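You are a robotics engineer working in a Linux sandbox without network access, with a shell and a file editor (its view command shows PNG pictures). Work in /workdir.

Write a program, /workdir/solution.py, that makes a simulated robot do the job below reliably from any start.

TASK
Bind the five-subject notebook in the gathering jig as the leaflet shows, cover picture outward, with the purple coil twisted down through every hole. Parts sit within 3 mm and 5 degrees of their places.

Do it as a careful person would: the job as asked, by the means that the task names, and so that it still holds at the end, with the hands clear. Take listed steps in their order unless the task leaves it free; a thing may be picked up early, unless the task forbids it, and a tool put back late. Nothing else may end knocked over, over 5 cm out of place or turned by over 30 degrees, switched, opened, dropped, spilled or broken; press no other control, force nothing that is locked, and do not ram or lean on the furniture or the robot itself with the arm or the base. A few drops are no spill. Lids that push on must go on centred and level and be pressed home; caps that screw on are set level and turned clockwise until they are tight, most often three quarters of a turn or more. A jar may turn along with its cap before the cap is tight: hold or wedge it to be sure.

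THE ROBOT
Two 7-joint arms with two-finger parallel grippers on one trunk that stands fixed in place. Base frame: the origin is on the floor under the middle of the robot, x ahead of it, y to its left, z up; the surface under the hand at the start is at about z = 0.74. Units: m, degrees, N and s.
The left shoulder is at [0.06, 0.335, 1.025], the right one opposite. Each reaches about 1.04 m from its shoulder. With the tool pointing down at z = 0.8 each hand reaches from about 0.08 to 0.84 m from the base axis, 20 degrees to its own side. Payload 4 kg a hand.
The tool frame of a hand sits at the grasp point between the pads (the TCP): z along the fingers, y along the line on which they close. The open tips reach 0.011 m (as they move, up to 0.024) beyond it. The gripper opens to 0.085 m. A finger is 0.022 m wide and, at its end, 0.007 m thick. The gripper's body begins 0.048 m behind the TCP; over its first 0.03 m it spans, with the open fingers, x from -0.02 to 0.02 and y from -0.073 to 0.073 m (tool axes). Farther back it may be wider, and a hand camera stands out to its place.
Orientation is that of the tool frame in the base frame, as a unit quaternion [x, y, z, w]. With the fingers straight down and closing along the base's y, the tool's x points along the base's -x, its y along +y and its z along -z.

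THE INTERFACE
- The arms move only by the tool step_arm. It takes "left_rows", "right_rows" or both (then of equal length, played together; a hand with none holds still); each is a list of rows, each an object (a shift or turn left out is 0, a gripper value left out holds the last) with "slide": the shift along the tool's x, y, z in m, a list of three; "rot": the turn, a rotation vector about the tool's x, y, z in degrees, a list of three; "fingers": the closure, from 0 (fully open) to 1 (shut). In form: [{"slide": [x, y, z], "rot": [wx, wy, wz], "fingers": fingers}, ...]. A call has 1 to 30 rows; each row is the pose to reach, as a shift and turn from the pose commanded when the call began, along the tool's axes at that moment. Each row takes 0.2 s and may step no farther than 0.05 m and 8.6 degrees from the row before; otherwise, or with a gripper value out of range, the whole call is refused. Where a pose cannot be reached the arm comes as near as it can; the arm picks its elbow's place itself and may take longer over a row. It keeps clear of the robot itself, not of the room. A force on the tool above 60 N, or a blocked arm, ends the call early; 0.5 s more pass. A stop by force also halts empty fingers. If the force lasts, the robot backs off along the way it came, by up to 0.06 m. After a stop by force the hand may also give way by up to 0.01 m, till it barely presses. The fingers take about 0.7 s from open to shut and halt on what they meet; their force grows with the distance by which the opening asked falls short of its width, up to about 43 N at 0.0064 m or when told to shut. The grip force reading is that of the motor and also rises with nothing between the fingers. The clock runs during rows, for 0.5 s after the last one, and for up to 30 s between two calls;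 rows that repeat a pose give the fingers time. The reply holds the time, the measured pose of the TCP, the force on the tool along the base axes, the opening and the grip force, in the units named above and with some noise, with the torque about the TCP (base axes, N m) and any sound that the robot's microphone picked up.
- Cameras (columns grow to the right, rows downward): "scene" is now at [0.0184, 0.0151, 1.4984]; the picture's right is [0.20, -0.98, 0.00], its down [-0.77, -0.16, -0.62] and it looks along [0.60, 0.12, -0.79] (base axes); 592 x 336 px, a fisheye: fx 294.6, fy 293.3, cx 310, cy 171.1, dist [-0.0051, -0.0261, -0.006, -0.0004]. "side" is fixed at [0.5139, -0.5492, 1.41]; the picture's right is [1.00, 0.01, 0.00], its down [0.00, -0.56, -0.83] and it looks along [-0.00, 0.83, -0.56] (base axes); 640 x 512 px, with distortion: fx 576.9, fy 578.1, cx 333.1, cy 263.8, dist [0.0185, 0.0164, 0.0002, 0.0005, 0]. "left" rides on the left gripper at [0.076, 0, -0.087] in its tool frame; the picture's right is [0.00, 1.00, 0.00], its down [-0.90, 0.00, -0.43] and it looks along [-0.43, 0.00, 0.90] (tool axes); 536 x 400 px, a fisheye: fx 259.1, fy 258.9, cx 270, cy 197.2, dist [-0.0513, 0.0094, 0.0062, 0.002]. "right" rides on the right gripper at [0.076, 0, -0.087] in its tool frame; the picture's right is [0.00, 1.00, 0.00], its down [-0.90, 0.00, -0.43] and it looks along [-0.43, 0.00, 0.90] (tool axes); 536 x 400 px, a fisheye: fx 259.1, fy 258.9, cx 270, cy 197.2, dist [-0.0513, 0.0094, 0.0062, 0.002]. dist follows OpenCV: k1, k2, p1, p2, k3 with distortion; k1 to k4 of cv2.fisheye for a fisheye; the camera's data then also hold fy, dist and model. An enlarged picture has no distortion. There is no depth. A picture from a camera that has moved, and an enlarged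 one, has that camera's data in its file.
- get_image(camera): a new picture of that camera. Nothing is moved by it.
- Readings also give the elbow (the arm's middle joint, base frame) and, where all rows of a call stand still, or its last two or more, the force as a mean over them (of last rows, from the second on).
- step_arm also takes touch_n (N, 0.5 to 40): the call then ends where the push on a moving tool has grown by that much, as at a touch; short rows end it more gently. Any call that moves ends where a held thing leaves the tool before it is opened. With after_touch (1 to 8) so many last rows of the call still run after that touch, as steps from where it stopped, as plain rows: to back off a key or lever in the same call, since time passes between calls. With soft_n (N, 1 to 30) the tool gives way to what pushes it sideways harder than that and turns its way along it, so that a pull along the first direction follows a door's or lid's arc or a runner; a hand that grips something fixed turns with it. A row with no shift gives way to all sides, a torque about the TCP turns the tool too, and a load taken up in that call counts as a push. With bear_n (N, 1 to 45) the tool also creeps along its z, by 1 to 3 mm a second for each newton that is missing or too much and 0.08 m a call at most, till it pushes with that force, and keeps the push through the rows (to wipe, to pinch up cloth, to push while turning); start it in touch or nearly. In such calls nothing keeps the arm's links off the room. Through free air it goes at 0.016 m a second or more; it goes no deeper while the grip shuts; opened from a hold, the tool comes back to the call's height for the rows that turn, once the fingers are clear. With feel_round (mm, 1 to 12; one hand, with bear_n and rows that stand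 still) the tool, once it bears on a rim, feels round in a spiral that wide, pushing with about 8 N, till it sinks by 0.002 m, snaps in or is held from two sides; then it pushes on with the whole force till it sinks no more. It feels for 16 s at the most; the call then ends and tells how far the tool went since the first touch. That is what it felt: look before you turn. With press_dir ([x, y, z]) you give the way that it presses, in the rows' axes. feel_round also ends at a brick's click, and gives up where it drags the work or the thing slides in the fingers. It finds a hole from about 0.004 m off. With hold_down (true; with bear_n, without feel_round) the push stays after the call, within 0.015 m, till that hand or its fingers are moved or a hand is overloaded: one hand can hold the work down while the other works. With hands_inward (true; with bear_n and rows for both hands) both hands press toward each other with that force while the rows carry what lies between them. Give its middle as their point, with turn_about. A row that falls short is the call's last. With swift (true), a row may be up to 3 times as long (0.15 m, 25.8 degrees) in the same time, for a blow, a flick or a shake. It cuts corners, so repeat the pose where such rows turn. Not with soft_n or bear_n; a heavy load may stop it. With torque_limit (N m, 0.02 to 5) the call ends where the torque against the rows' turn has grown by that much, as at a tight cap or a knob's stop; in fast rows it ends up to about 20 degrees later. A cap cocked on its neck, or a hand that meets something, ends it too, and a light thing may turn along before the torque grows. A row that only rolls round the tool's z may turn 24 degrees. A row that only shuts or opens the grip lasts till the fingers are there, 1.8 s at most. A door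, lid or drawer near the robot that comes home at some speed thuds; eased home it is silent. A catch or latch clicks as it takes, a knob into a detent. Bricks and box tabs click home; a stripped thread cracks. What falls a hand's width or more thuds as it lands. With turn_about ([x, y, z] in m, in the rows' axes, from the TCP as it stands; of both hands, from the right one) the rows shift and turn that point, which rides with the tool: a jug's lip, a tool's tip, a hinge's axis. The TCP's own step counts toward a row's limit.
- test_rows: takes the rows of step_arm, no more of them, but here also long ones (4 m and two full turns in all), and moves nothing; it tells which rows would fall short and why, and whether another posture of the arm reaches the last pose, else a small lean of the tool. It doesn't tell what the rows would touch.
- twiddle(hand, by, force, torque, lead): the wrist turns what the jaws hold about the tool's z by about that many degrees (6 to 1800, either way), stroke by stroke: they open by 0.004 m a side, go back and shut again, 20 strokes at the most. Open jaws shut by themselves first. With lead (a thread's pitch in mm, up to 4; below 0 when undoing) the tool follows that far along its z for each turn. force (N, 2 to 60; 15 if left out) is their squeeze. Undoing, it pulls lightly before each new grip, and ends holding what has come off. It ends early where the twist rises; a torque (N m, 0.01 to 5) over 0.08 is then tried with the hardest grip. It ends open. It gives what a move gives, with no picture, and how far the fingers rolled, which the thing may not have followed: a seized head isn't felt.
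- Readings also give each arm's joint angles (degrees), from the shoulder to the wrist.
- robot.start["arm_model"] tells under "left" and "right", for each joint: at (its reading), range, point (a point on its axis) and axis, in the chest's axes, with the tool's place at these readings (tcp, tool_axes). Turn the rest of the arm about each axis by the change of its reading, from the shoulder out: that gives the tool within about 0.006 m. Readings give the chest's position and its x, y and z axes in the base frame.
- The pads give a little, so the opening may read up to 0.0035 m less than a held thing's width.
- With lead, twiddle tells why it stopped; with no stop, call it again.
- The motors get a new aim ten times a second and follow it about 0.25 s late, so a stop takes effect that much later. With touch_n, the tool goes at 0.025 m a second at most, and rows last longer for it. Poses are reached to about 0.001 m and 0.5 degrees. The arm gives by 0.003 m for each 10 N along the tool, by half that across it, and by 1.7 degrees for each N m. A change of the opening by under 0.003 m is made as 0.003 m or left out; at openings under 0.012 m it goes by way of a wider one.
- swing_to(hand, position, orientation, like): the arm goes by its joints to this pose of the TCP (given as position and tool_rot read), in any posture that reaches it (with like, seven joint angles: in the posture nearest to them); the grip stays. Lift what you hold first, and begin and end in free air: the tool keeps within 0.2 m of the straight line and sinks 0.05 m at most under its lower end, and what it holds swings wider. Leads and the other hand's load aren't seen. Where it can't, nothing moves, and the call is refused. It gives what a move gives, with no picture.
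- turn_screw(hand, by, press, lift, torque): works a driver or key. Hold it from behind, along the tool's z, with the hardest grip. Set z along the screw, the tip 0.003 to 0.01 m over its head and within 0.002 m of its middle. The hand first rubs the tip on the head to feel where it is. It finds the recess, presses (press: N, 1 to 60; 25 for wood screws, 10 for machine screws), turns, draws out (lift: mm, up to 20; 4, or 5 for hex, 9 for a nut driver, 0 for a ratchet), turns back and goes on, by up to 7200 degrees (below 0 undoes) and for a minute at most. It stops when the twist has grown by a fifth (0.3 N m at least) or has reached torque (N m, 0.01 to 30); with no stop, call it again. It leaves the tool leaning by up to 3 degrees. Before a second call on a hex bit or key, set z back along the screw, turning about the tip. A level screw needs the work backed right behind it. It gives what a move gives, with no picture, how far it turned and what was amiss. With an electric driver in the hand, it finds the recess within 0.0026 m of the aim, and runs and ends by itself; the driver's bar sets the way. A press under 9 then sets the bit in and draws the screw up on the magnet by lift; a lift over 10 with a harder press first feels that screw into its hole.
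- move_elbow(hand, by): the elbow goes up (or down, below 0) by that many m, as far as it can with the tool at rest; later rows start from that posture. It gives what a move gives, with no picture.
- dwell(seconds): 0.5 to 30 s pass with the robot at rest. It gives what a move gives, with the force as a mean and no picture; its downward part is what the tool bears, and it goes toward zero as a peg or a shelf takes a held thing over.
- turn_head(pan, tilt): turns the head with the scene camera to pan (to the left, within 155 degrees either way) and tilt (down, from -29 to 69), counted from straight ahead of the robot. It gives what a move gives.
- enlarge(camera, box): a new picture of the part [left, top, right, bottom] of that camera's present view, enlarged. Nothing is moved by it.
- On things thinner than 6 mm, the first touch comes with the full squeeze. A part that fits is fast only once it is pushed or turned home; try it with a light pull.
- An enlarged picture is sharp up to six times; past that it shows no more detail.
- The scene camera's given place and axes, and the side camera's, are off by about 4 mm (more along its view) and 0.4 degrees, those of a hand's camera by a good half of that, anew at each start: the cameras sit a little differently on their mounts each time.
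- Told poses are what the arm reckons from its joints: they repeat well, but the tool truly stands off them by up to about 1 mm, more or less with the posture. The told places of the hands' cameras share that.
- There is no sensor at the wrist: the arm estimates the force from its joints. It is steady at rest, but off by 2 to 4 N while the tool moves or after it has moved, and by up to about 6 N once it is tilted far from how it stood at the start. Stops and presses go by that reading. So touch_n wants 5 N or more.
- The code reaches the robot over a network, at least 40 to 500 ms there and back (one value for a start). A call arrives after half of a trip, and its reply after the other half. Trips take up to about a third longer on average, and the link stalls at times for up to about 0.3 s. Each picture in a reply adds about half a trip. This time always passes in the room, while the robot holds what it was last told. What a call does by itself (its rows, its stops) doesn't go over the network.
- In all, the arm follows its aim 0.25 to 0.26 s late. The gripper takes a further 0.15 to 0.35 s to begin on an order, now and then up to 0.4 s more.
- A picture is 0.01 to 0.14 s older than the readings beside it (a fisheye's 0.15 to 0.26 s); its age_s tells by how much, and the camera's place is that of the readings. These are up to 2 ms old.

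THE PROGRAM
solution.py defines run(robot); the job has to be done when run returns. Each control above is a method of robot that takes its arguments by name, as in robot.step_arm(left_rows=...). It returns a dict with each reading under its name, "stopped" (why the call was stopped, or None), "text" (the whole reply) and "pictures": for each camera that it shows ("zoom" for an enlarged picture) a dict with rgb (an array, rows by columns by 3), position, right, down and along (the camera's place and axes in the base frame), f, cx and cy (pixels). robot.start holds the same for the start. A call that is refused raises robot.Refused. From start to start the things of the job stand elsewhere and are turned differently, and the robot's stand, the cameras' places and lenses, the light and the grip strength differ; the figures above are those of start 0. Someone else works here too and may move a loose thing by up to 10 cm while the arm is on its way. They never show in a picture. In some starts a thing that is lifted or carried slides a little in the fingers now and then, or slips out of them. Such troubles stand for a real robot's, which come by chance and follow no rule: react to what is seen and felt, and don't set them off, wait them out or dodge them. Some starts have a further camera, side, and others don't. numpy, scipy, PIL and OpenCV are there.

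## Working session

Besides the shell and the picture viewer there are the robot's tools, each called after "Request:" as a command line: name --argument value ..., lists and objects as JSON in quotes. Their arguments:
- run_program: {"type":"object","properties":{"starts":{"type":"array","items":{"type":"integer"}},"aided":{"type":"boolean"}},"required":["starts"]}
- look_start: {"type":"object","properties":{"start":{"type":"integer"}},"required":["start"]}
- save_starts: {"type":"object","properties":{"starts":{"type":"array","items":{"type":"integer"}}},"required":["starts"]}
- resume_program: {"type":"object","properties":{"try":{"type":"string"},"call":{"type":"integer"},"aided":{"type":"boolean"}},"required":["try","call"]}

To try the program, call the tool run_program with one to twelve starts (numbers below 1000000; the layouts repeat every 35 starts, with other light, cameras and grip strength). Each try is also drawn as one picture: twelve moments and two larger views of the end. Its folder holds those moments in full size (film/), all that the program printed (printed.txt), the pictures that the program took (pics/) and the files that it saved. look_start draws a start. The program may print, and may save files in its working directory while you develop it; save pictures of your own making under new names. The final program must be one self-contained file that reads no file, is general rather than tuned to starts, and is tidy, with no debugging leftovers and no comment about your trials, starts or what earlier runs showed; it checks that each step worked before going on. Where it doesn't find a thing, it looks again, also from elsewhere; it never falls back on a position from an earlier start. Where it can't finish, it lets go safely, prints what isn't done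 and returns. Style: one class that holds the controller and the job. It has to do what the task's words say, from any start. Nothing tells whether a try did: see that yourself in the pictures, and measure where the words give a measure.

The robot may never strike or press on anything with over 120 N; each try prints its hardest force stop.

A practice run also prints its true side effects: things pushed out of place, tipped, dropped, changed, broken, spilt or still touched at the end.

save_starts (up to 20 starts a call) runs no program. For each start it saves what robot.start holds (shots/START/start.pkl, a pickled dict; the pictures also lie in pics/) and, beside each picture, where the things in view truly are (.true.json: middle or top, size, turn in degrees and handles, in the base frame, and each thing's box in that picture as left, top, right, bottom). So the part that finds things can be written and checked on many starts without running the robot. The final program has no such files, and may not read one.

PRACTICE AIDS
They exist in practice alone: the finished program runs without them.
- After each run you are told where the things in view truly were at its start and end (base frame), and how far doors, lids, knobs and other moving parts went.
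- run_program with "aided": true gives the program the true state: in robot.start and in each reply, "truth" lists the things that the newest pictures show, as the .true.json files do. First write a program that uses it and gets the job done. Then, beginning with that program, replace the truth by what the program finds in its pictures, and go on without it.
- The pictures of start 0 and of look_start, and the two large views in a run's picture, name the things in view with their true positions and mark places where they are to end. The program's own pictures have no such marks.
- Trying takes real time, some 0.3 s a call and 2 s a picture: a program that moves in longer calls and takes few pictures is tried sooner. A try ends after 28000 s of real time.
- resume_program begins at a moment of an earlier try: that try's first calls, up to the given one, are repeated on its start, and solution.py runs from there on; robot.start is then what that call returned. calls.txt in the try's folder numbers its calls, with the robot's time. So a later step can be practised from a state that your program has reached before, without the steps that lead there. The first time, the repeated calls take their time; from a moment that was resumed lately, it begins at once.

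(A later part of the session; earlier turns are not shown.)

Request:
run_program --starts '[222,223,224,225,226,227,228,229,216,221,246,248]' --aided true

```text
start 222: the program ran to its end; ended at 696 s after 276 calls; force stops 0; side effects: nb yellow on the floor; picture: runs/048_start222/film.png
truly, at the start (base frame, m): back board middle [0.599, -0.074, 0.829], turned -106.0 degrees; punched section middle [0.76, 0.318, 0.829], turned -105.0 degrees; punched section middle [0.718, -0.108, 0.829], turned -106.0 degrees; punched section middle [0.641, 0.351, 0.829], turned -105.0 degrees; punched section middle [0.539, -0.057, 0.829], turned -106.0 degrees; punched section middle [0.659, -0.091, 0.829], turned -106.0 degrees; front cover middle [0.701, 0.335, 0.829], turned -105.0 degrees; short binding coil middle [0.568, 0.371, 0.837], turned -105.0 degrees; collating rack middle [0.661, 0.345, 0.78], turned -105.0 degrees; sample board middle [0.563, -0.228, 0.755], turned -90.0 degrees; sample board middle [0.563, -0.31, 0.755], turned -90.0 degrees; collating rack middle [0.619, -0.08, 0.77], turned -106.0 degrees; sample board middle [0.563, -0.392, 0.755], turned -91.0 degrees; drying rack middle [0.641, -0.31, 0.747], turned -90.0 degrees
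truly, at the end (base frame, m): back board middle [0.642, -0.084, 0.82], turned -106.0 degrees; punched section middle [0.669, 0.141, 0.843], turned -90.0 degrees; punched section middle [0.666, 0.141, 0.844], turned -90.0 degrees; punched section middle [0.664, 0.144, 0.844], turned -90.0 degrees; punched section middle [0.568, 0.031, 0.001], turned 69.0 degrees; punched section middle [0.66, -0.091, 0.829], turned -106.0 degrees; front cover middle [0.663, 0.344, 0.829], turned -106.0 degrees; short binding coil middle [0.529, 0.382, 0.837], turned -106.0 degrees; sample board middle [0.563, -0.31, 0.755], turned -90.0 degrees; sample board middle [0.563, -0.392, 0.755], turned -91.0 degrees
DROP back board left 9 25 153.6
LOST back board
SETBACK the fallen back board sheet has no free edge within reach 213.3
DRAWN 0.0198
DRAWN 0.0396
DROP blue right 11 26 335.9
LOST blue
DONE blue 483.7
DROP yellow left 10 25 538.7
LOST yellow
SETBACK the yellow sheet has fallen and was not found 693.8

start 223: the program ran to its end; ended at 399 s after 178 calls; force stops 0; side effects: none; picture: runs/048_start223/film.png
truly, at the start (base frame, m): back board middle [0.564, 0.053, 0.829], turned -69.0 degrees; punched section middle [0.685, 0.463, 0.829], turned -83.0 degrees; punched section middle [0.68, 0.098, 0.829], turned -69.0 degrees; punched section middle [0.562, 0.448, 0.829], turned -83.0 degrees; punched section middle [0.506, 0.031, 0.829], turned -69.0 degrees; punched section middle [0.622, 0.076, 0.829], turned -69.0 degrees; front cover middle [0.624, 0.455, 0.829], turned -83.0 degrees; short binding coil middle [0.487, 0.439, 0.837], turned -83.0 degrees; collating rack middle [0.583, 0.45, 0.78], turned -83.0 degrees; sample board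 middle [0.463, -0.128, 0.755], turned -90.0 degrees; sample board middle [0.463, -0.21, 0.755], turned -90.0 degrees; collating rack middle [0.584, 0.061, 0.77], turned -69.0 degrees; drying rack middle [0.541, -0.21, 0.747], turned -90.0 degrees; sample board middle [0.619, -0.128, 0.755], turned -91.0 degrees; sample board middle [0.463, -0.292, 0.755], turned -91.0 degrees; sample board middle [0.619, -0.21, 0.755], turned -89.0 degrees
truly, at the end (base frame, m): back board middle [0.57, 0.242, 0.843], turned -90.0 degrees; punched section middle [0.677, 0.459, 0.798], turned -83.0 degrees; punched section middle [0.77, 0.061, 0.8], turned -77.0 degrees; punched section middle [0.562, 0.448, 0.829], turned -83.0 degrees; punched section middle [0.514, -0.002, 0.829], turned -77.0 degrees; punched section middle [0.634, 0.025, 0.829], turned -77.0 degrees; front cover middle [0.624, 0.455, 0.829], turned -83.0 degrees; short binding coil middle [0.487, 0.439, 0.837], turned -83.0 degrees; back cover middle [0.433, -0.42, 0.774], turned 180.0 degrees; cover rest middle [0.433, -0.42, 0.747], turned -90.0 degrees; sample board middle [0.463, -0.292, 0.755], turned -91.0 degrees; sample board middle [0.463, -0.21, 0.755], turned -90.0 degrees; sample board middle [0.463, -0.128, 0.755], turned -90.0 degrees; sample board middle [0.463, -0.548, 0.755], turned -90.0 degrees; drying rack middle [0.541, -0.21, 0.747], turned -90.0 degrees
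DROP back board left 12 24 125.2
LOST back board
DONE back board 255.9
DROP green left 12 26 270.9
LOST green
SETBACK the fallen green sheet has no free edge within reach 314.9
DROP blue left 9 26 340.6
LOST blue
SETBACK the fallen blue sheet has no free edge within reach 396.8

start 224: the program ran to its end; ended at 750 s after 307 calls; force stops 0; side effects: none; picture: runs/048_start224/film.png
truly, at the start (base frame, m): back board middle [0.58, -0.034, 0.829], turned -102.0 degrees; punched section middle [0.647, 0.452, 0.829], turned -68.0 degrees; punched section middle [0.701, -0.059, 0.829], turned -102.0 degrees; punched section middle [0.532, 0.406, 0.829], turned -68.0 degrees; punched section middle [0.519, -0.021, 0.829], turned -102.0 degrees; punched section middle [0.64, -0.046, 0.829], turned -102.0 degrees; front cover middle [0.59, 0.429, 0.829], turned -68.0 degrees; short binding coil middle [0.462, 0.377, 0.837], turned -68.0 degrees; sample board middle [0.463, -0.178, 0.755], turned -90.0 degrees; collating rack middle [0.6, -0.038, 0.77], turned -102.0 degrees; sample board middle [0.463, -0.26, 0.755], turned -90.0 degrees; sample board middle [0.619, -0.178, 0.755], turned -91.0 degrees; collating rack middle [0.552, 0.414, 0.78], turned -68.0 degrees; drying rack middle [0.541, -0.26, 0.747], turned -90.0 degrees; sample board middle [0.619, -0.26, 0.755], turned -89.0 degrees; sample board middle [0.463, -0.342, 0.755], turned -91.0 degrees
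truly, at the end (base frame, m): back board middle [0.568, 0.192, 0.843], turned -90.0 degrees; punched section middle [0.566, 0.191, 0.844], turned -90.0 degrees; punched section middle [0.563, 0.192, 0.844], turned -90.0 degrees; punched section middle [0.529, 0.412, 0.811], turned -67.0 degrees; punched section middle [0.494, -0.021, 0.829], turned -103.0 degrees; punched section middle [0.615, -0.044, 0.829], turned -103.0 degrees; front cover middle [0.594, 0.434, 0.829], turned -67.0 degrees; short binding coil middle [0.467, 0.378, 0.837], turned -67.0 degrees; collating rack middle [0.556, 0.417, 0.78], turned -67.0 degrees; collating rack middle [0.574, -0.04, 0.77], turned -103.0 degrees; leaflet middle [0.878, 0.163, 0.873], turned -92.0 degrees; sample board middle [0.463, -0.178, 0.755], turned -90.0 degrees
DROP back board left 12 25 137.6
LOST back board
DONE back board 265.1
DROP green left 12 27 280.5
LOST green
REFUSED swing right [-20.  27. -19.  80. -43.  85. -74.] [ 34.  38.  -9.  50. -15.  69.  54.]
DONE green 430.3
DROP blue right 12 27 445.8
LOST blue
DONE blue 552.2
DROP pink left 9 25 576.1
LOST pink
LOST again
SETBACK the right camera has no place to look from 749.9

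start 225: the program ran to its end; ended at 395 s after 160 calls; force stops 0; side effects: none; picture: runs/048_start225/film.png
truly, at the start (base frame, m): back board middle [0.565, -0.031, 0.829], turned -71.0 degrees; punched section middle [0.667, 0.408, 0.829], turned -75.0 degrees; punched section middle [0.681, 0.01, 0.829], turned -71.0 degrees; punched section middle [0.547, 0.377, 0.829], turned -75.0 degrees; punched section middle [0.506, -0.052, 0.829], turned -71.0 degrees; punched section middle [0.623, -0.011, 0.829], turned -71.0 degrees; front cover middle [0.608, 0.392, 0.829], turned -75.0 degrees; short binding coil middle [0.474, 0.357, 0.837], turned -76.0 degrees; sample board middle [0.463, -0.178, 0.755], turned -90.0 degrees; sample board middle [0.463, -0.26, 0.755], turned -90.0 degrees; collating rack middle [0.585, -0.024, 0.77], turned -71.0 degrees; drying rack middle [0.541, -0.26, 0.747], turned -90.0 degrees; sample board middle [0.619, -0.178, 0.755], turned -91.0 degrees; collating rack middle [0.568, 0.382, 0.78], turned -75.0 degrees; sample board middle [0.463, -0.342, 0.755], turned -91.0 degrees; sample board middle [0.619, -0.26, 0.755], turned -89.0 degrees
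truly, at the end (base frame, m): back board middle [0.609, -0.013, 0.822], turned -71.0 degrees; punched section middle [0.57, 0.19, 0.843], turned -90.0 degrees; punched section middle [0.653, 0.006, 0.836], turned -71.0 degrees; punched section middle [0.547, 0.377, 0.829], turned -75.0 degrees; punched section middle [0.506, -0.052, 0.829], turned -71.0 degrees; punched section middle [0.624, -0.01, 0.829], turned -71.0 degrees; front cover middle [0.608, 0.392, 0.829], turned -75.0 degrees; short binding coil middle [0.474, 0.357, 0.837], turned -76.0 degrees; sample board middle [0.463, -0.342, 0.755], turned -91.0 degrees; sample board middle [0.463, -0.26, 0.755], turned -90.0 degrees; back cover middle [0.433, -0.47, 0.774], turned 180.0 degrees; cover rest middle [0.433, -0.47, 0.747], turned -90.0 degrees; sample board middle [0.463, -0.178, 0.755], turned -90.0 degrees; drying rack middle [0.541, -0.26, 0.747], turned -90.0 degrees
DROP back board left 9 25 147.3
LOST back board
SETBACK the fallen back board sheet has no free edge within reach 196.6
DROP blue left 11 25 241.9
LOST blue
SETBACK the blue sheet has fallen and was not found 393.5

start 226: the program ran to its end; ended at 164 s after 69 calls; force stops 0; side effects: none; picture: runs/048_start226/film.png
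truly, at the start (base frame, m): back board middle [0.534, -0.007, 0.829], turned -87.0 degrees; punched section middle [0.689, 0.468, 0.829], turned -78.0 degrees; punched section middle [0.658, -0.001, 0.829], turned -87.0 degrees; punched section middle [0.568, 0.442, 0.829], turned -78.0 degrees; punched section middle [0.472, -0.009, 0.829], turned -87.0 degrees; punched section middle [0.596, -0.004, 0.829], turned -87.0 degrees; front cover middle [0.629, 0.455, 0.829], turned -78.0 degrees; short binding coil middle [0.494, 0.426, 0.837], turned -78.0 degrees; sample board middle [0.463, -0.128, 0.755], turned -90.0 degrees; sample board middle [0.463, -0.21, 0.755], turned -90.0 degrees; collating rack middle [0.555, -0.006, 0.77], turned -87.0 degrees; sample board middle [0.619, -0.128, 0.755], turned -91.0 degrees; drying rack middle [0.541, -0.21, 0.747], turned -90.0 degrees; sample board middle [0.619, -0.21, 0.755], turned -89.0 degrees; sample board middle [0.463, -0.292, 0.755], turned -91.0 degrees; sample board middle [0.619, -0.292, 0.755], turned -91.0 degrees
truly, at the end (base frame, m): back board middle [0.525, -0.005, 0.798], turned -87.0 degrees; punched section middle [0.689, 0.468, 0.829], turned -78.0 degrees; punched section middle [0.658, -0.001, 0.829], turned -87.0 degrees; punched section middle [0.568, 0.442, 0.829], turned -78.0 degrees; punched section middle [0.472, -0.009, 0.829], turned -87.0 degrees; punched section middle [0.596, -0.004, 0.829], turned -87.0 degrees; front cover middle [0.629, 0.455, 0.829], turned -78.0 degrees; short binding coil middle [0.494, 0.426, 0.837], turned -78.0 degrees; collating rack middle [0.555, -0.006, 0.77], turned -87.0 degrees; sample board middle [0.463, -0.128, 0.755], turned -90.0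 degrees; sample board middle [0.619, -0.128, 0.755], turned -91.0 degrees; drying rack middle [0.541, -0.21, 0.747], turned -90.0 degrees; sample board middle [0.463, -0.21, 0.755], turned -90.0 degrees; sample board middle [0.619, -0.21, 0.755], turned -89.0 degrees; back cover middle [0.433, -0.42, 0.774], turned 180.0 degrees; cover rest middle [0.433, -0.42, 0.747], turned -90.0 degrees
DROP back board left 12 26 142.1
LOST back board
SETBACK the back board sheet is not in its rack 154.9

start 227: the program ran to its end; ended at 656 s after 296 calls; force stops 0; side effects: none; picture: runs/048_start227/film.png
truly, at the start (base frame, m): back board middle [0.595, 0.027, 0.829], turned -101.0 degrees; punched section middle [0.712, 0.404, 0.829], turned -100.0 degrees; punched section middle [0.716, 0.003, 0.829], turned -101.0 degrees; punched section middle [0.59, 0.425, 0.829], turned -100.0 degrees; punched section middle [0.533, 0.038, 0.829], turned -101.0 degrees; punched section middle [0.655, 0.015, 0.829], turned -101.0 degrees; front cover middle [0.652, 0.415, 0.829], turned -100.0 degrees; short binding coil middle [0.516, 0.439, 0.837], turned -100.0 degrees; sample board middle [0.563, -0.178, 0.755], turned -90.0 degrees; collating rack middle [0.611, 0.422, 0.78], turned -100.0 degrees; sample board middle [0.563, -0.26, 0.755], turned -90.0 degrees; collating rack middle [0.615, 0.023, 0.77], turned -101.0 degrees; sample board middle [0.563, -0.342, 0.755], turned -91.0 degrees; drying rack middle [0.641, -0.26, 0.747], turned -90.0 degrees; sample board middle [0.719, -0.178, 0.755], turned -91.0 degrees; sample board middle [0.719, -0.26, 0.755], turned -89.0 degrees
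truly, at the end (base frame, m): back board middle [0.67, 0.191, 0.843], turned -90.0 degrees; punched section middle [0.668, 0.19, 0.843], turned -90.0 degrees; punched section middle [0.665, 0.194, 0.844], turned -90.0 degrees; punched section middle [0.663, 0.191, 0.844], turned -90.0 degrees; punched section middle [0.661, 0.191, 0.845], turned -90.0 degrees; punched section middle [0.658, 0.189, 0.845], turned -90.0 degrees; front cover middle [0.652, 0.415, 0.829], turned -100.0 degrees; short binding coil middle [0.516, 0.439, 0.837], turned -136.0 degrees; collating rack middle [0.596, -0.016, 0.77], turned -111.0 degrees; collating rack middle [0.611, 0.422, 0.78], turned -100.0 degrees; leaflet middle [0.952, 0.237, 0.873], turned -95.0 degrees; back cover middle [0.533, -0.47, 0.774], turned 180.0 degrees; sample board middle [0.563, -0.342, 0.755], turned -91.0 degrees; sample board middle [0.563, -0.26, 0.755], turned -90.0 degrees; cover rest middle [0.533, -0.47, 0.747], turned -90.0 degrees
DROP blue right 11 24 197.2
LOST blue
REFUSED swing right [ -10.   44.  -10.   86.  -74.   59. -168.] [ 21.  49. -17.  41. -25.  66.  68.]
REFUSED swing right [  5.  47. -15.  63. -48.  62. -51.] [ 21.  49. -17.  41. -25.  66.  68.]
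DONE blue 311.6
DROP pink left 11 26 342.9
LOST pink
DONE pink 496.1
DROP white left 10 23 535.0
LOST white
DONE white 655.5

start 228: the program ran to its end; ended at 829 s after 343 calls; force stops 0; side effects: none; picture: runs/048_start228/film.png
truly, at the start (base frame, m): back board middle [0.656, -0.047, 0.829], turned -80.0 degrees; punched section middle [0.715, 0.402, 0.829], turned -81.0 degrees; punched section middle [0.778, -0.027, 0.829], turned -80.0 degrees; punched section middle [0.593, 0.382, 0.829], turned -81.0 degrees; punched section middle [0.594, -0.058, 0.829], turned -80.0 degrees; punched section middle [0.717, -0.037, 0.829], turned -80.0 degrees; front cover middle [0.654, 0.392, 0.829], turned -81.0 degrees; short binding coil middle [0.518, 0.37, 0.837], turned -81.0 degrees; sample board middle [0.563, -0.228, 0.755], turned -90.0 degrees; collating rack middle [0.614, 0.385, 0.78], turned -81.0 degrees; sample board middle [0.563, -0.31, 0.755], turned -90.0 degrees; collating rack middle [0.677, -0.044, 0.77], turned -80.0 degrees; drying rack middle [0.641, -0.31, 0.747], turned -90.0 degrees; sample board middle [0.719, -0.228, 0.755], turned -91.0 degrees; sample board middle [0.563, -0.392, 0.755], turned -91.0 degrees
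truly, at the end (base frame, m): back board middle [0.669, 0.14, 0.843], turned -91.0 degrees; punched section middle [0.775, 0.423, 0.772], turned -81.0 degrees; punched section middle [0.667, 0.141, 0.844], turned -91.0 degrees; punched section middle [0.665, 0.142, 0.844], turned -91.0 degrees; punched section middle [0.662, 0.141, 0.844], turned -91.0 degrees; punched section middle [0.66, 0.146, 0.845], turned -91.0 degrees; front cover middle [0.644, 0.399, 0.798], turned -81.0 degrees; short binding coil middle [0.518, 0.369, 0.837], turned -84.0 degrees; sample board middle [0.563, -0.31, 0.755], turned -90.0 degrees; sample board middle [0.563, -0.392, 0.755], turned -91.0 degrees
DROP green left 11 26 173.4
LOST green
SETBACK the fallen green sheet has no free edge within reach 225.2
DROP pink left 10 26 274.8
LOST pink
DONE pink 417.2
DROP white left 9 24 472.9
LOST white
REFUSED swing right [-45.  35. -41. 123. -73.  56. -42.] [ 16.  45. -18.  49. -28.  65.  73.]
DONE white 632.5
DROP cover left 11 25 663.8
LOST cover
LOST again
SETBACK the fallen cover sheet has no free edge within reach 825.0

start 229: the program ran to its end; ended at 135 s after 39 calls; force stops 0; side effects: none; picture: runs/048_start229/film.png
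truly, at the start (base frame, m): back board middle [0.627, -0.059, 0.829], turned -75.0 degrees; punched section middle [0.752, 0.383, 0.829], turned -85.0 degrees; punched section middle [0.747, -0.028, 0.829], turned -75.0 degrees; punched section middle [0.629, 0.372, 0.829], turned -85.0 degrees; punched section middle [0.567, -0.075, 0.829], turned -75.0 degrees; punched section middle [0.687, -0.044, 0.829], turned -75.0 degrees; front cover middle [0.691, 0.377, 0.829], turned -85.0 degrees; short binding coil middle [0.553, 0.366, 0.837], turned -85.0 degrees; sample board middle [0.513, -0.228, 0.755], turned -90.0 degrees; sample board middle [0.513, -0.31, 0.755], turned -90.0 degrees; drying rack middle [0.591, -0.31, 0.747], turned -90.0 degrees; sample board middle [0.669, -0.228, 0.755], turned -91.0 degrees; sample board middle [0.513, -0.392, 0.755], turned -91.0 degrees; sample board middle [0.669, -0.31, 0.755], turned -89.0 degrees; collating rack middle [0.647, -0.054, 0.77], turned -75.0 degrees; sample board middle [0.669, -0.392, 0.755], turned -91.0 degrees
truly, at the end (base frame, m): back board middle [0.627, -0.059, 0.829], turned -75.0 degrees; punched section middle [0.752, 0.383, 0.829], turned -85.0 degrees; punched section middle [0.747, -0.028, 0.829], turned -75.0 degrees; punched section middle [0.629, 0.372, 0.829], turned -85.0 degrees; punched section middle [0.567, -0.075, 0.829], turned -75.0 degrees; punched section middle [0.687, -0.044, 0.829], turned -75.0 degrees; front cover middle [0.691, 0.377, 0.829], turned -85.0 degrees; short binding coil middle [0.553, 0.366, 0.837], turned -85.0 degrees; sample board middle [0.513, -0.31, 0.755], turned -90.0 degrees; sample board middle [0.513, -0.392, 0.755], turned -91.0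 degrees; sample board middle [0.513, -0.228, 0.755], turned -90.0 degrees; back cover middle [0.483, -0.52, 0.774], turned 180.0 degrees; cover rest middle [0.483, -0.52, 0.747], turned -90.0 degrees

start 216: the program ran to its end; ended at 153 s after 63 calls; force stops 0; side effects: none; picture: runs/048_start216/film.png
truly, at the start (base frame, m): back board middle [0.565, -0.041, 0.829], turned -82.0 degrees; punched section middle [0.619, 0.389, 0.829], turned -81.0 degrees; punched section middle [0.688, -0.024, 0.829], turned -82.0 degrees; punched section middle [0.497, 0.369, 0.829], turned -81.0 degrees; punched section middle [0.504, -0.05, 0.829], turned -82.0 degrees; punched section middle [0.627, -0.032, 0.829], turned -82.0 degrees; front cover middle [0.559, 0.379, 0.829], turned -81.0 degrees; short binding coil middle [0.422, 0.357, 0.837], turned -81.0 degrees; collating rack middle [0.518, 0.372, 0.78], turned -81.0 degrees; sample board middle [0.463, -0.178, 0.755], turned -90.0 degrees; collating rack middle [0.586, -0.038, 0.77], turned -82.0 degrees; sample board middle [0.463, -0.26, 0.755], turned -90.0 degrees; sample board middle [0.619, -0.178, 0.755], turned -91.0 degrees; drying rack middle [0.541, -0.26, 0.747], turned -90.0 degrees; sample board middle [0.619, -0.26, 0.755], turned -89.0 degrees; sample board middle [0.463, -0.342, 0.755], turned -91.0 degrees
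truly, at the end (base frame, m): back board middle [0.566, -0.037, 0.829], turned -82.0 degrees; punched section middle [0.619, 0.389, 0.829], turned -81.0 degrees; punched section middle [0.688, -0.024, 0.829], turned -82.0 degrees; punched section middle [0.497, 0.369, 0.829], turned -81.0 degrees; punched section middle [0.504, -0.05, 0.829], turned -82.0 degrees; punched section middle [0.627, -0.032, 0.829], turned -82.0 degrees; front cover middle [0.559, 0.379, 0.829], turned -81.0 degrees; short binding coil middle [0.422, 0.357, 0.837], turned -81.0 degrees; sample board middle [0.463, -0.342, 0.755], turned -91.0 degrees; sample board middle [0.463, -0.26, 0.755], turned -90.0 degrees; back cover middle [0.433, -0.47, 0.774], turned 180.0 degrees; cover rest middle [0.433, -0.47, 0.747], turned -90.0 degrees; sample board middle [0.463, -0.178, 0.755], turned -90.0 degrees; collating rack middle [0.518, 0.372, 0.78], turned -81.0 degrees; drying rack middle [0.541, -0.26, 0.747], turned -90.0 degrees
DROP back board left 10 25 137.0
LOST back board
SETBACK the back board sheet is not in its rack 144.4

start 221: the program ran to its end; ended at 542 s after 204 calls; force stops 0; side effects: nb green is still touched; picture: runs/048_start221/film.png
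truly, at the start (base frame, m): back board middle [0.62, -0.02, 0.829], turned -63.0 degrees; punched section middle [0.753, 0.354, 0.829], turned -111.0 degrees; punched section middle [0.73, 0.037, 0.829], turned -63.0 degrees; punched section middle [0.638, 0.398, 0.829], turned -111.0 degrees; punched section middle [0.564, -0.048, 0.829], turned -63.0 degrees; punched section middle [0.675, 0.008, 0.829], turned -63.0 degrees; front cover middle [0.696, 0.376, 0.829], turned -111.0 degrees; short binding coil middle [0.567, 0.425, 0.837], turned -111.0 degrees; sample board middle [0.563, -0.178, 0.755], turned -90.0 degrees; collating rack middle [0.638, -0.01, 0.77], turned -63.0 degrees; sample board middle [0.563, -0.26, 0.755], turned -90.0 degrees; drying rack middle [0.641, -0.26, 0.747], turned -90.0 degrees; sample board middle [0.719, -0.178, 0.755], turned -91.0 degrees; sample board middle [0.563, -0.342, 0.755], turned -91.0 degrees
truly, at the end (base frame, m): back board middle [0.67, 0.191, 0.843], turned -90.0 degrees; punched section middle [0.718, 0.314, 0.984], turned -120.0 degrees; punched section middle [0.717, 0.036, 0.829], turned -60.0 degrees; punched section middle [0.62, 0.407, 0.829], turned -115.0 degrees; punched section middle [0.555, -0.055, 0.829], turned -60.0 degrees; punched section middle [0.651, 0.014, 0.811], turned -60.0 degrees; front cover middle [0.677, 0.381, 0.829], turned -115.0 degrees; short binding coil middle [0.551, 0.44, 0.837], turned -115.0 degrees; collating rack middle [0.639, 0.398, 0.78], turned -115.0 degrees; leaflet middle [0.945, 0.173, 0.873], turned -92.0 degrees; collating rack middle [0.627, -0.014, 0.77], turned -60.0 degrees; back cover middle [0.533, -0.47, 0.774], turned 180.0 degrees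; sample board middle [0.563, -0.342, 0.755], turned -91.0 degrees; sample board middle [0.563, -0.26, 0.755], turned -90.0 degrees; cover rest middle [0.533, -0.47, 0.747], turned -90.0 degrees
DROP back board left 9 25 143.3
LOST back board
LOST again
DONE back board 421.9
DROP green left 12 24 449.7
LOST green
SETBACK the left arm has no free way 541.1

start 246: the program ran to its end; ended at 721 s after 298 calls; force stops 0; side effects: none; picture: runs/048_start246/film.png
truly, at the start (base frame, m): back board middle [0.597, 0.011, 0.829], turned -106.0 degrees; punched section middle [0.722, 0.453, 0.829], turned -59.0 degrees; punched section middle [0.716, -0.023, 0.829], turned -106.0 degrees; punched section middle [0.616, 0.39, 0.829], turned -59.0 degrees; punched section middle [0.537, 0.028, 0.829], turned -106.0 degrees; punched section middle [0.656, -0.006, 0.829], turned -106.0 degrees; front cover middle [0.669, 0.422, 0.829], turned -59.0 degrees; short binding coil middle [0.551, 0.351, 0.837], turned -59.0 degrees; sample board middle [0.563, -0.178, 0.755], turned -90.0 degrees; collating rack middle [0.617, 0.005, 0.77], turned -106.0 degrees; sample board middle [0.563, -0.26, 0.755], turned -90.0 degrees; drying rack middle [0.641, -0.26, 0.747], turned -90.0 degrees; sample board middle [0.719, -0.178, 0.755], turned -91.0 degrees; sample board middle [0.563, -0.342, 0.755], turned -91.0 degrees; sample board middle [0.719, -0.26, 0.755], turned -89.0 degrees
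truly, at the end (base frame, m): back board middle [0.668, 0.191, 0.843], turned -90.0 degrees; punched section middle [0.667, 0.443, 0.825], turned -61.0 degrees; punched section middle [0.666, 0.192, 0.844], turned -90.0 degrees; punched section middle [0.664, 0.19, 0.844], turned -90.0 degrees; punched section middle [0.661, 0.191, 0.844], turned -90.0 degrees; punched section middle [0.657, -0.006, 0.829], turned -106.0 degrees; front cover middle [0.658, 0.415, 0.83], turned -59.0 degrees; short binding coil middle [0.541, 0.343, 0.878], turned -57.0 degrees; collating rack middle [0.617, 0.005, 0.77], turned -106.0 degrees; collating rack middle [0.632, 0.399, 0.78], turned -59.0 degrees; leaflet middle [0.97, 0.089, 0.873], turned -95.0 degrees; back cover middle [0.533, -0.47, 0.774], turned 180.0 degrees; sample board middle [0.563, -0.342, 0.755], turned -91.0 degrees; sample board middle [0.563, -0.26, 0.755], turned -90.0 degrees; cover rest middle [0.533, -0.47, 0.747], turned -90.0 degrees
DROP back board left 11 24 139.4
LOST back board
DROP green left 11 26 206.1
LOST green
SETBACK the green sheet has fallen and was not found 382.8
DROP pink left 10 24 445.6
LOST pink
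DONE pink 560.7
DROP yellow left 9 24 587.3
LOST yellow
DONE yellow 720.3

start 248: the program ran to its end; ended at 536 s after 194 calls; force stops 0; side effects: none; picture: runs/048_start248/film.png
truly, at the start (base frame, m): back board middle [0.607, -0.021, 0.829], turned -90.0 degrees; punched section middle [0.688, 0.379, 0.829], turned -95.0 degrees; punched section middle [0.731, -0.022, 0.829], turned -90.0 degrees; punched section middle [0.564, 0.389, 0.829], turned -95.0 degrees; punched section middle [0.545, -0.021, 0.829], turned -90.0 degrees; punched section middle [0.669, -0.022, 0.829], turned -90.0 degrees; front cover middle [0.626, 0.384, 0.829], turned -95.0 degrees; short binding coil middle [0.489, 0.395, 0.837], turned -95.0 degrees; collating rack middle [0.585, 0.387, 0.78], turned -95.0 degrees; sample board middle [0.513, -0.178, 0.755], turned -90.0 degrees; sample board middle [0.513, -0.26, 0.755], turned -90.0 degrees; collating rack middle [0.628, -0.022, 0.77], turned -90.0 degrees; drying rack middle [0.591, -0.26, 0.747], turned -90.0 degrees; sample board middle [0.669, -0.178, 0.755], turned -91.0 degrees; sample board middle [0.513, -0.342, 0.755], turned -91.0 degrees; sample board middle [0.669, -0.26, 0.755], turned -89.0 degrees
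truly, at the end (base frame, m): back board middle [0.674, -0.021, 0.829], turned -98.0 degrees; punched section middle [0.62, 0.193, 0.843], turned -90.0 degrees; punched section middle [0.815, -0.095, 0.748], turned -94.0 degrees; punched section middle [0.564, 0.389, 0.829], turned -95.0 degrees; punched section middle [0.554, -0.009, 0.829], turned -98.0 degrees; punched section middle [0.673, -0.074, 0.855], turned -105.0 degrees; front cover middle [0.626, 0.384, 0.829], turned -95.0 degrees; short binding coil middle [0.489, 0.395, 0.837], turned -95.0 degrees; sample board middle [0.513, -0.342, 0.755], turned -91.0 degrees; back cover middle [0.483, -0.47, 0.774], turned 180.0 degrees; sample board middle [0.513, -0.26, 0.755], turned -90.0 degrees; cover rest middle [0.483, -0.47, 0.747], turned -90.0 degrees; sample board middle [0.513, -0.178, 0.755], turned -90.0 degrees
DROP back board left 9 25 140.4
LOST back board
LOST again
SETBACK the back board sheet has fallen and was not found 405.6
DROP blue right 12 26 475.4
LOST blue
SETBACK the fallen blue sheet has no free edge within reach 533.0
```

```bash
cd /workdir; for s in 216 226; do grep -v -E '^(time_s|left_|right_)' runs/048_start$s/log.txt | cut -c1-190 | tail -32; done; python3 - <<'EOF'
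import cv2,numpy as np,glob
out=[]
for r in ('216','226'):
    F=sorted(glob.glob(f'runs/048_start{r}/n0*.jpg'))[-4:]
    out.append(np.concatenate([cv2.resize(cv2.imread(f)[:,:592],(400,400)) for f in F],1))
cv2.imwrite('v/a.png',np.concatenate(out,0))
EOF
```

```text
tune left 4 [557.7  192.28 740.72  -0.01  -0.04   0.11] [-1.15 -0.66  1.5   0.02 -0.23 -0.07] 0.89
tune right 4 [557.26 192.01 739.41   0.01   0.02   0.07] [ 3.49 -0.18 -2.26 -0.11  0.08  0.15] 0.86
scene [ 1.22  7.15 -3.12  0.03  0.01 -0.09]
 find back board None rack [-9.2  -1.9   0.01] 0.77 sheet [-0.14  0.2  -0.07 -0.06 -0.22  0.17] 0.67 True
   [n001 t118]
plan back board left 0 1 15 [  37.   46.    1.   45.   -0.   89. -135.]
 find back board left rack [-0.4  -0.81 -0.01] 0.74 sheet [-0.02  0.75 -0.02  0.01 -0.07 -0.27] 0.79 True
   [n002 t127]
 find back board left rack [ 0.12 -0.38  0.08] 0.74 sheet [-0.07  0.19 -0.01  0.01 -0.07 -0.05] 0.79 True
   [n003 t129]
shut l 133.0 [0.5703, -0.04, 0.9092] F [1.0, 3.7, 0.2] T [-0.59, 0.14, 0.29] w 0.0016 j7 -131.1 
DROP back board left 10 25 137.0
saved lost0 137.0
LOST back board
lost l 137.0 [0.5575, -0.0421, 1.045] F [0.0, 0.6, 0.7] T [-0.11, 0.05, 0.06] w 0.0048 j7 -134.3 
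   T b(-2.6 -225.9 -15.0|8 78)
   [n004 t137]
 find back board None rack [ 2.19  0.96 -0.03] 0.65 sheet [ 0.01 -1.14  0.01  0.01  0.19 -0.  ] 0.35 True
   [n005 t144]
 find back board None rack [ 0.05 -0.01 -0.01] 0.64 sheet [ 0.01 -1.07  0.01  0.01  0.22  0.03] 0.33 True
   [n006 t144]
search right 0.65 [587.47 -36.74 740.     0.     0.     9.  ]
 find back board None rack [-0.18  0.12 -0.04] 0.64 sheet [-0.   -1.09  0.    0.    0.26  0.04] 0.34 True
   [n007 t144]
search right 0.65 [587.67 -36.82 740.     0.     0.     9.  ]
 find back board None rack [-0.13  0.09 -0.04] 0.63 sheet [ 0.   -1.1   0.    0.01  0.24  0.02] 0.35 True
   [n008 t144]
search right 0.65 [587.64 -36.82 740.     0.     0.     9.  ]
SETBACK the back board sheet is not in its rack 144.4
   T b(-2.6 -225.9 -15.0|8 78)
saved bad0 144.4
saved end 144.4
 find back board None rack [-8.04 -2.68  0.18] 0.83 sheet [-0.07  0.23 -0.04  0.12 -0.55  0.13] 0.75 True
   [n001 t122]
plan back board left 0 1 15 [  36.   38.    1.   60.    0.   81. -129.]
 find back board left rack [ 0.15 -0.46 -0.05] 0.83 sheet [-0.01  0.43 -0.01  0.14  0.01  0.13] 0.76 True
   [n002 t131]
 find back board left rack [ 0.14 -0.35  0.06] 0.83 sheet [-0.01  0.43 -0.01  0.13  0.01 -0.01] 0.80 True
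   [n003 t133]
shut l 137.6 [0.5408, -0.0048, 0.9088] F [0.0, -0.6, 0.3] T [0.25, 0.03, 0.0] w 0.0016 j7 -124.2 
DROP back board left 12 26 142.1
saved lost0 142.1
LOST back board
lost l 142.1 [0.5205, -0.0062, 1.0952] F [-1.1, -0.4, -0.2] T [0.13, 0.02, -0.04] w 0.0048 j7 -128.9 
   T b(-37.6 -243.9 -52.6|3 37) p(27.0 -242.9 -9.8|3 79)
   [n004 t142]
 find back board None rack [0.76 0.58 0.05] 0.67 sheet [-0.    1.92  0.    0.13  0.18 -0.03] 0.42 True
   [n005 t149]
 find back board None rack [0.17 0.07 0.01] 0.65 sheet [-0.01  1.92 -0.    0.12  0.18 -0.01] 0.41 True
   [n006 t149]
plan back board left 0 1 15 [  35.   39.    0.   58.    0.   82. -128.]
 find back board left rack [-0.45 -0.3  -0.08] 0.65 sheet [0.03 1.02 0.   0.14 0.26 0.22] 0.29 True
   [n007 t155]
search right 0.67 [556.51  -3.91 740.     0.     0.     3.  ]
 find back board left rack [-0.78 -0.34 -0.09] 0.64 sheet [ 0.03  1.04  0.    0.15 -0.05  0.18] 0.30 True
   [n008 t155]
search right 0.67 [556.68  -3.7  740.     0.     0.     3.  ]
 find back board left rack [-0.85 -0.36 -0.08] 0.64 sheet [0.04 0.88 0.   0.15 0.1  0.24] 0.30 True
   [n009 t155]
search right 0.67 [556.72  -3.68 740.     0.     0.     3.  ]
SETBACK the back board sheet is not in its rack 154.9
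   T b(-37.6 -243.9 -52.6|3 37) p(27.0 -242.9 -9.8|3 79)
saved bad0 154.9
saved end 154.9
```

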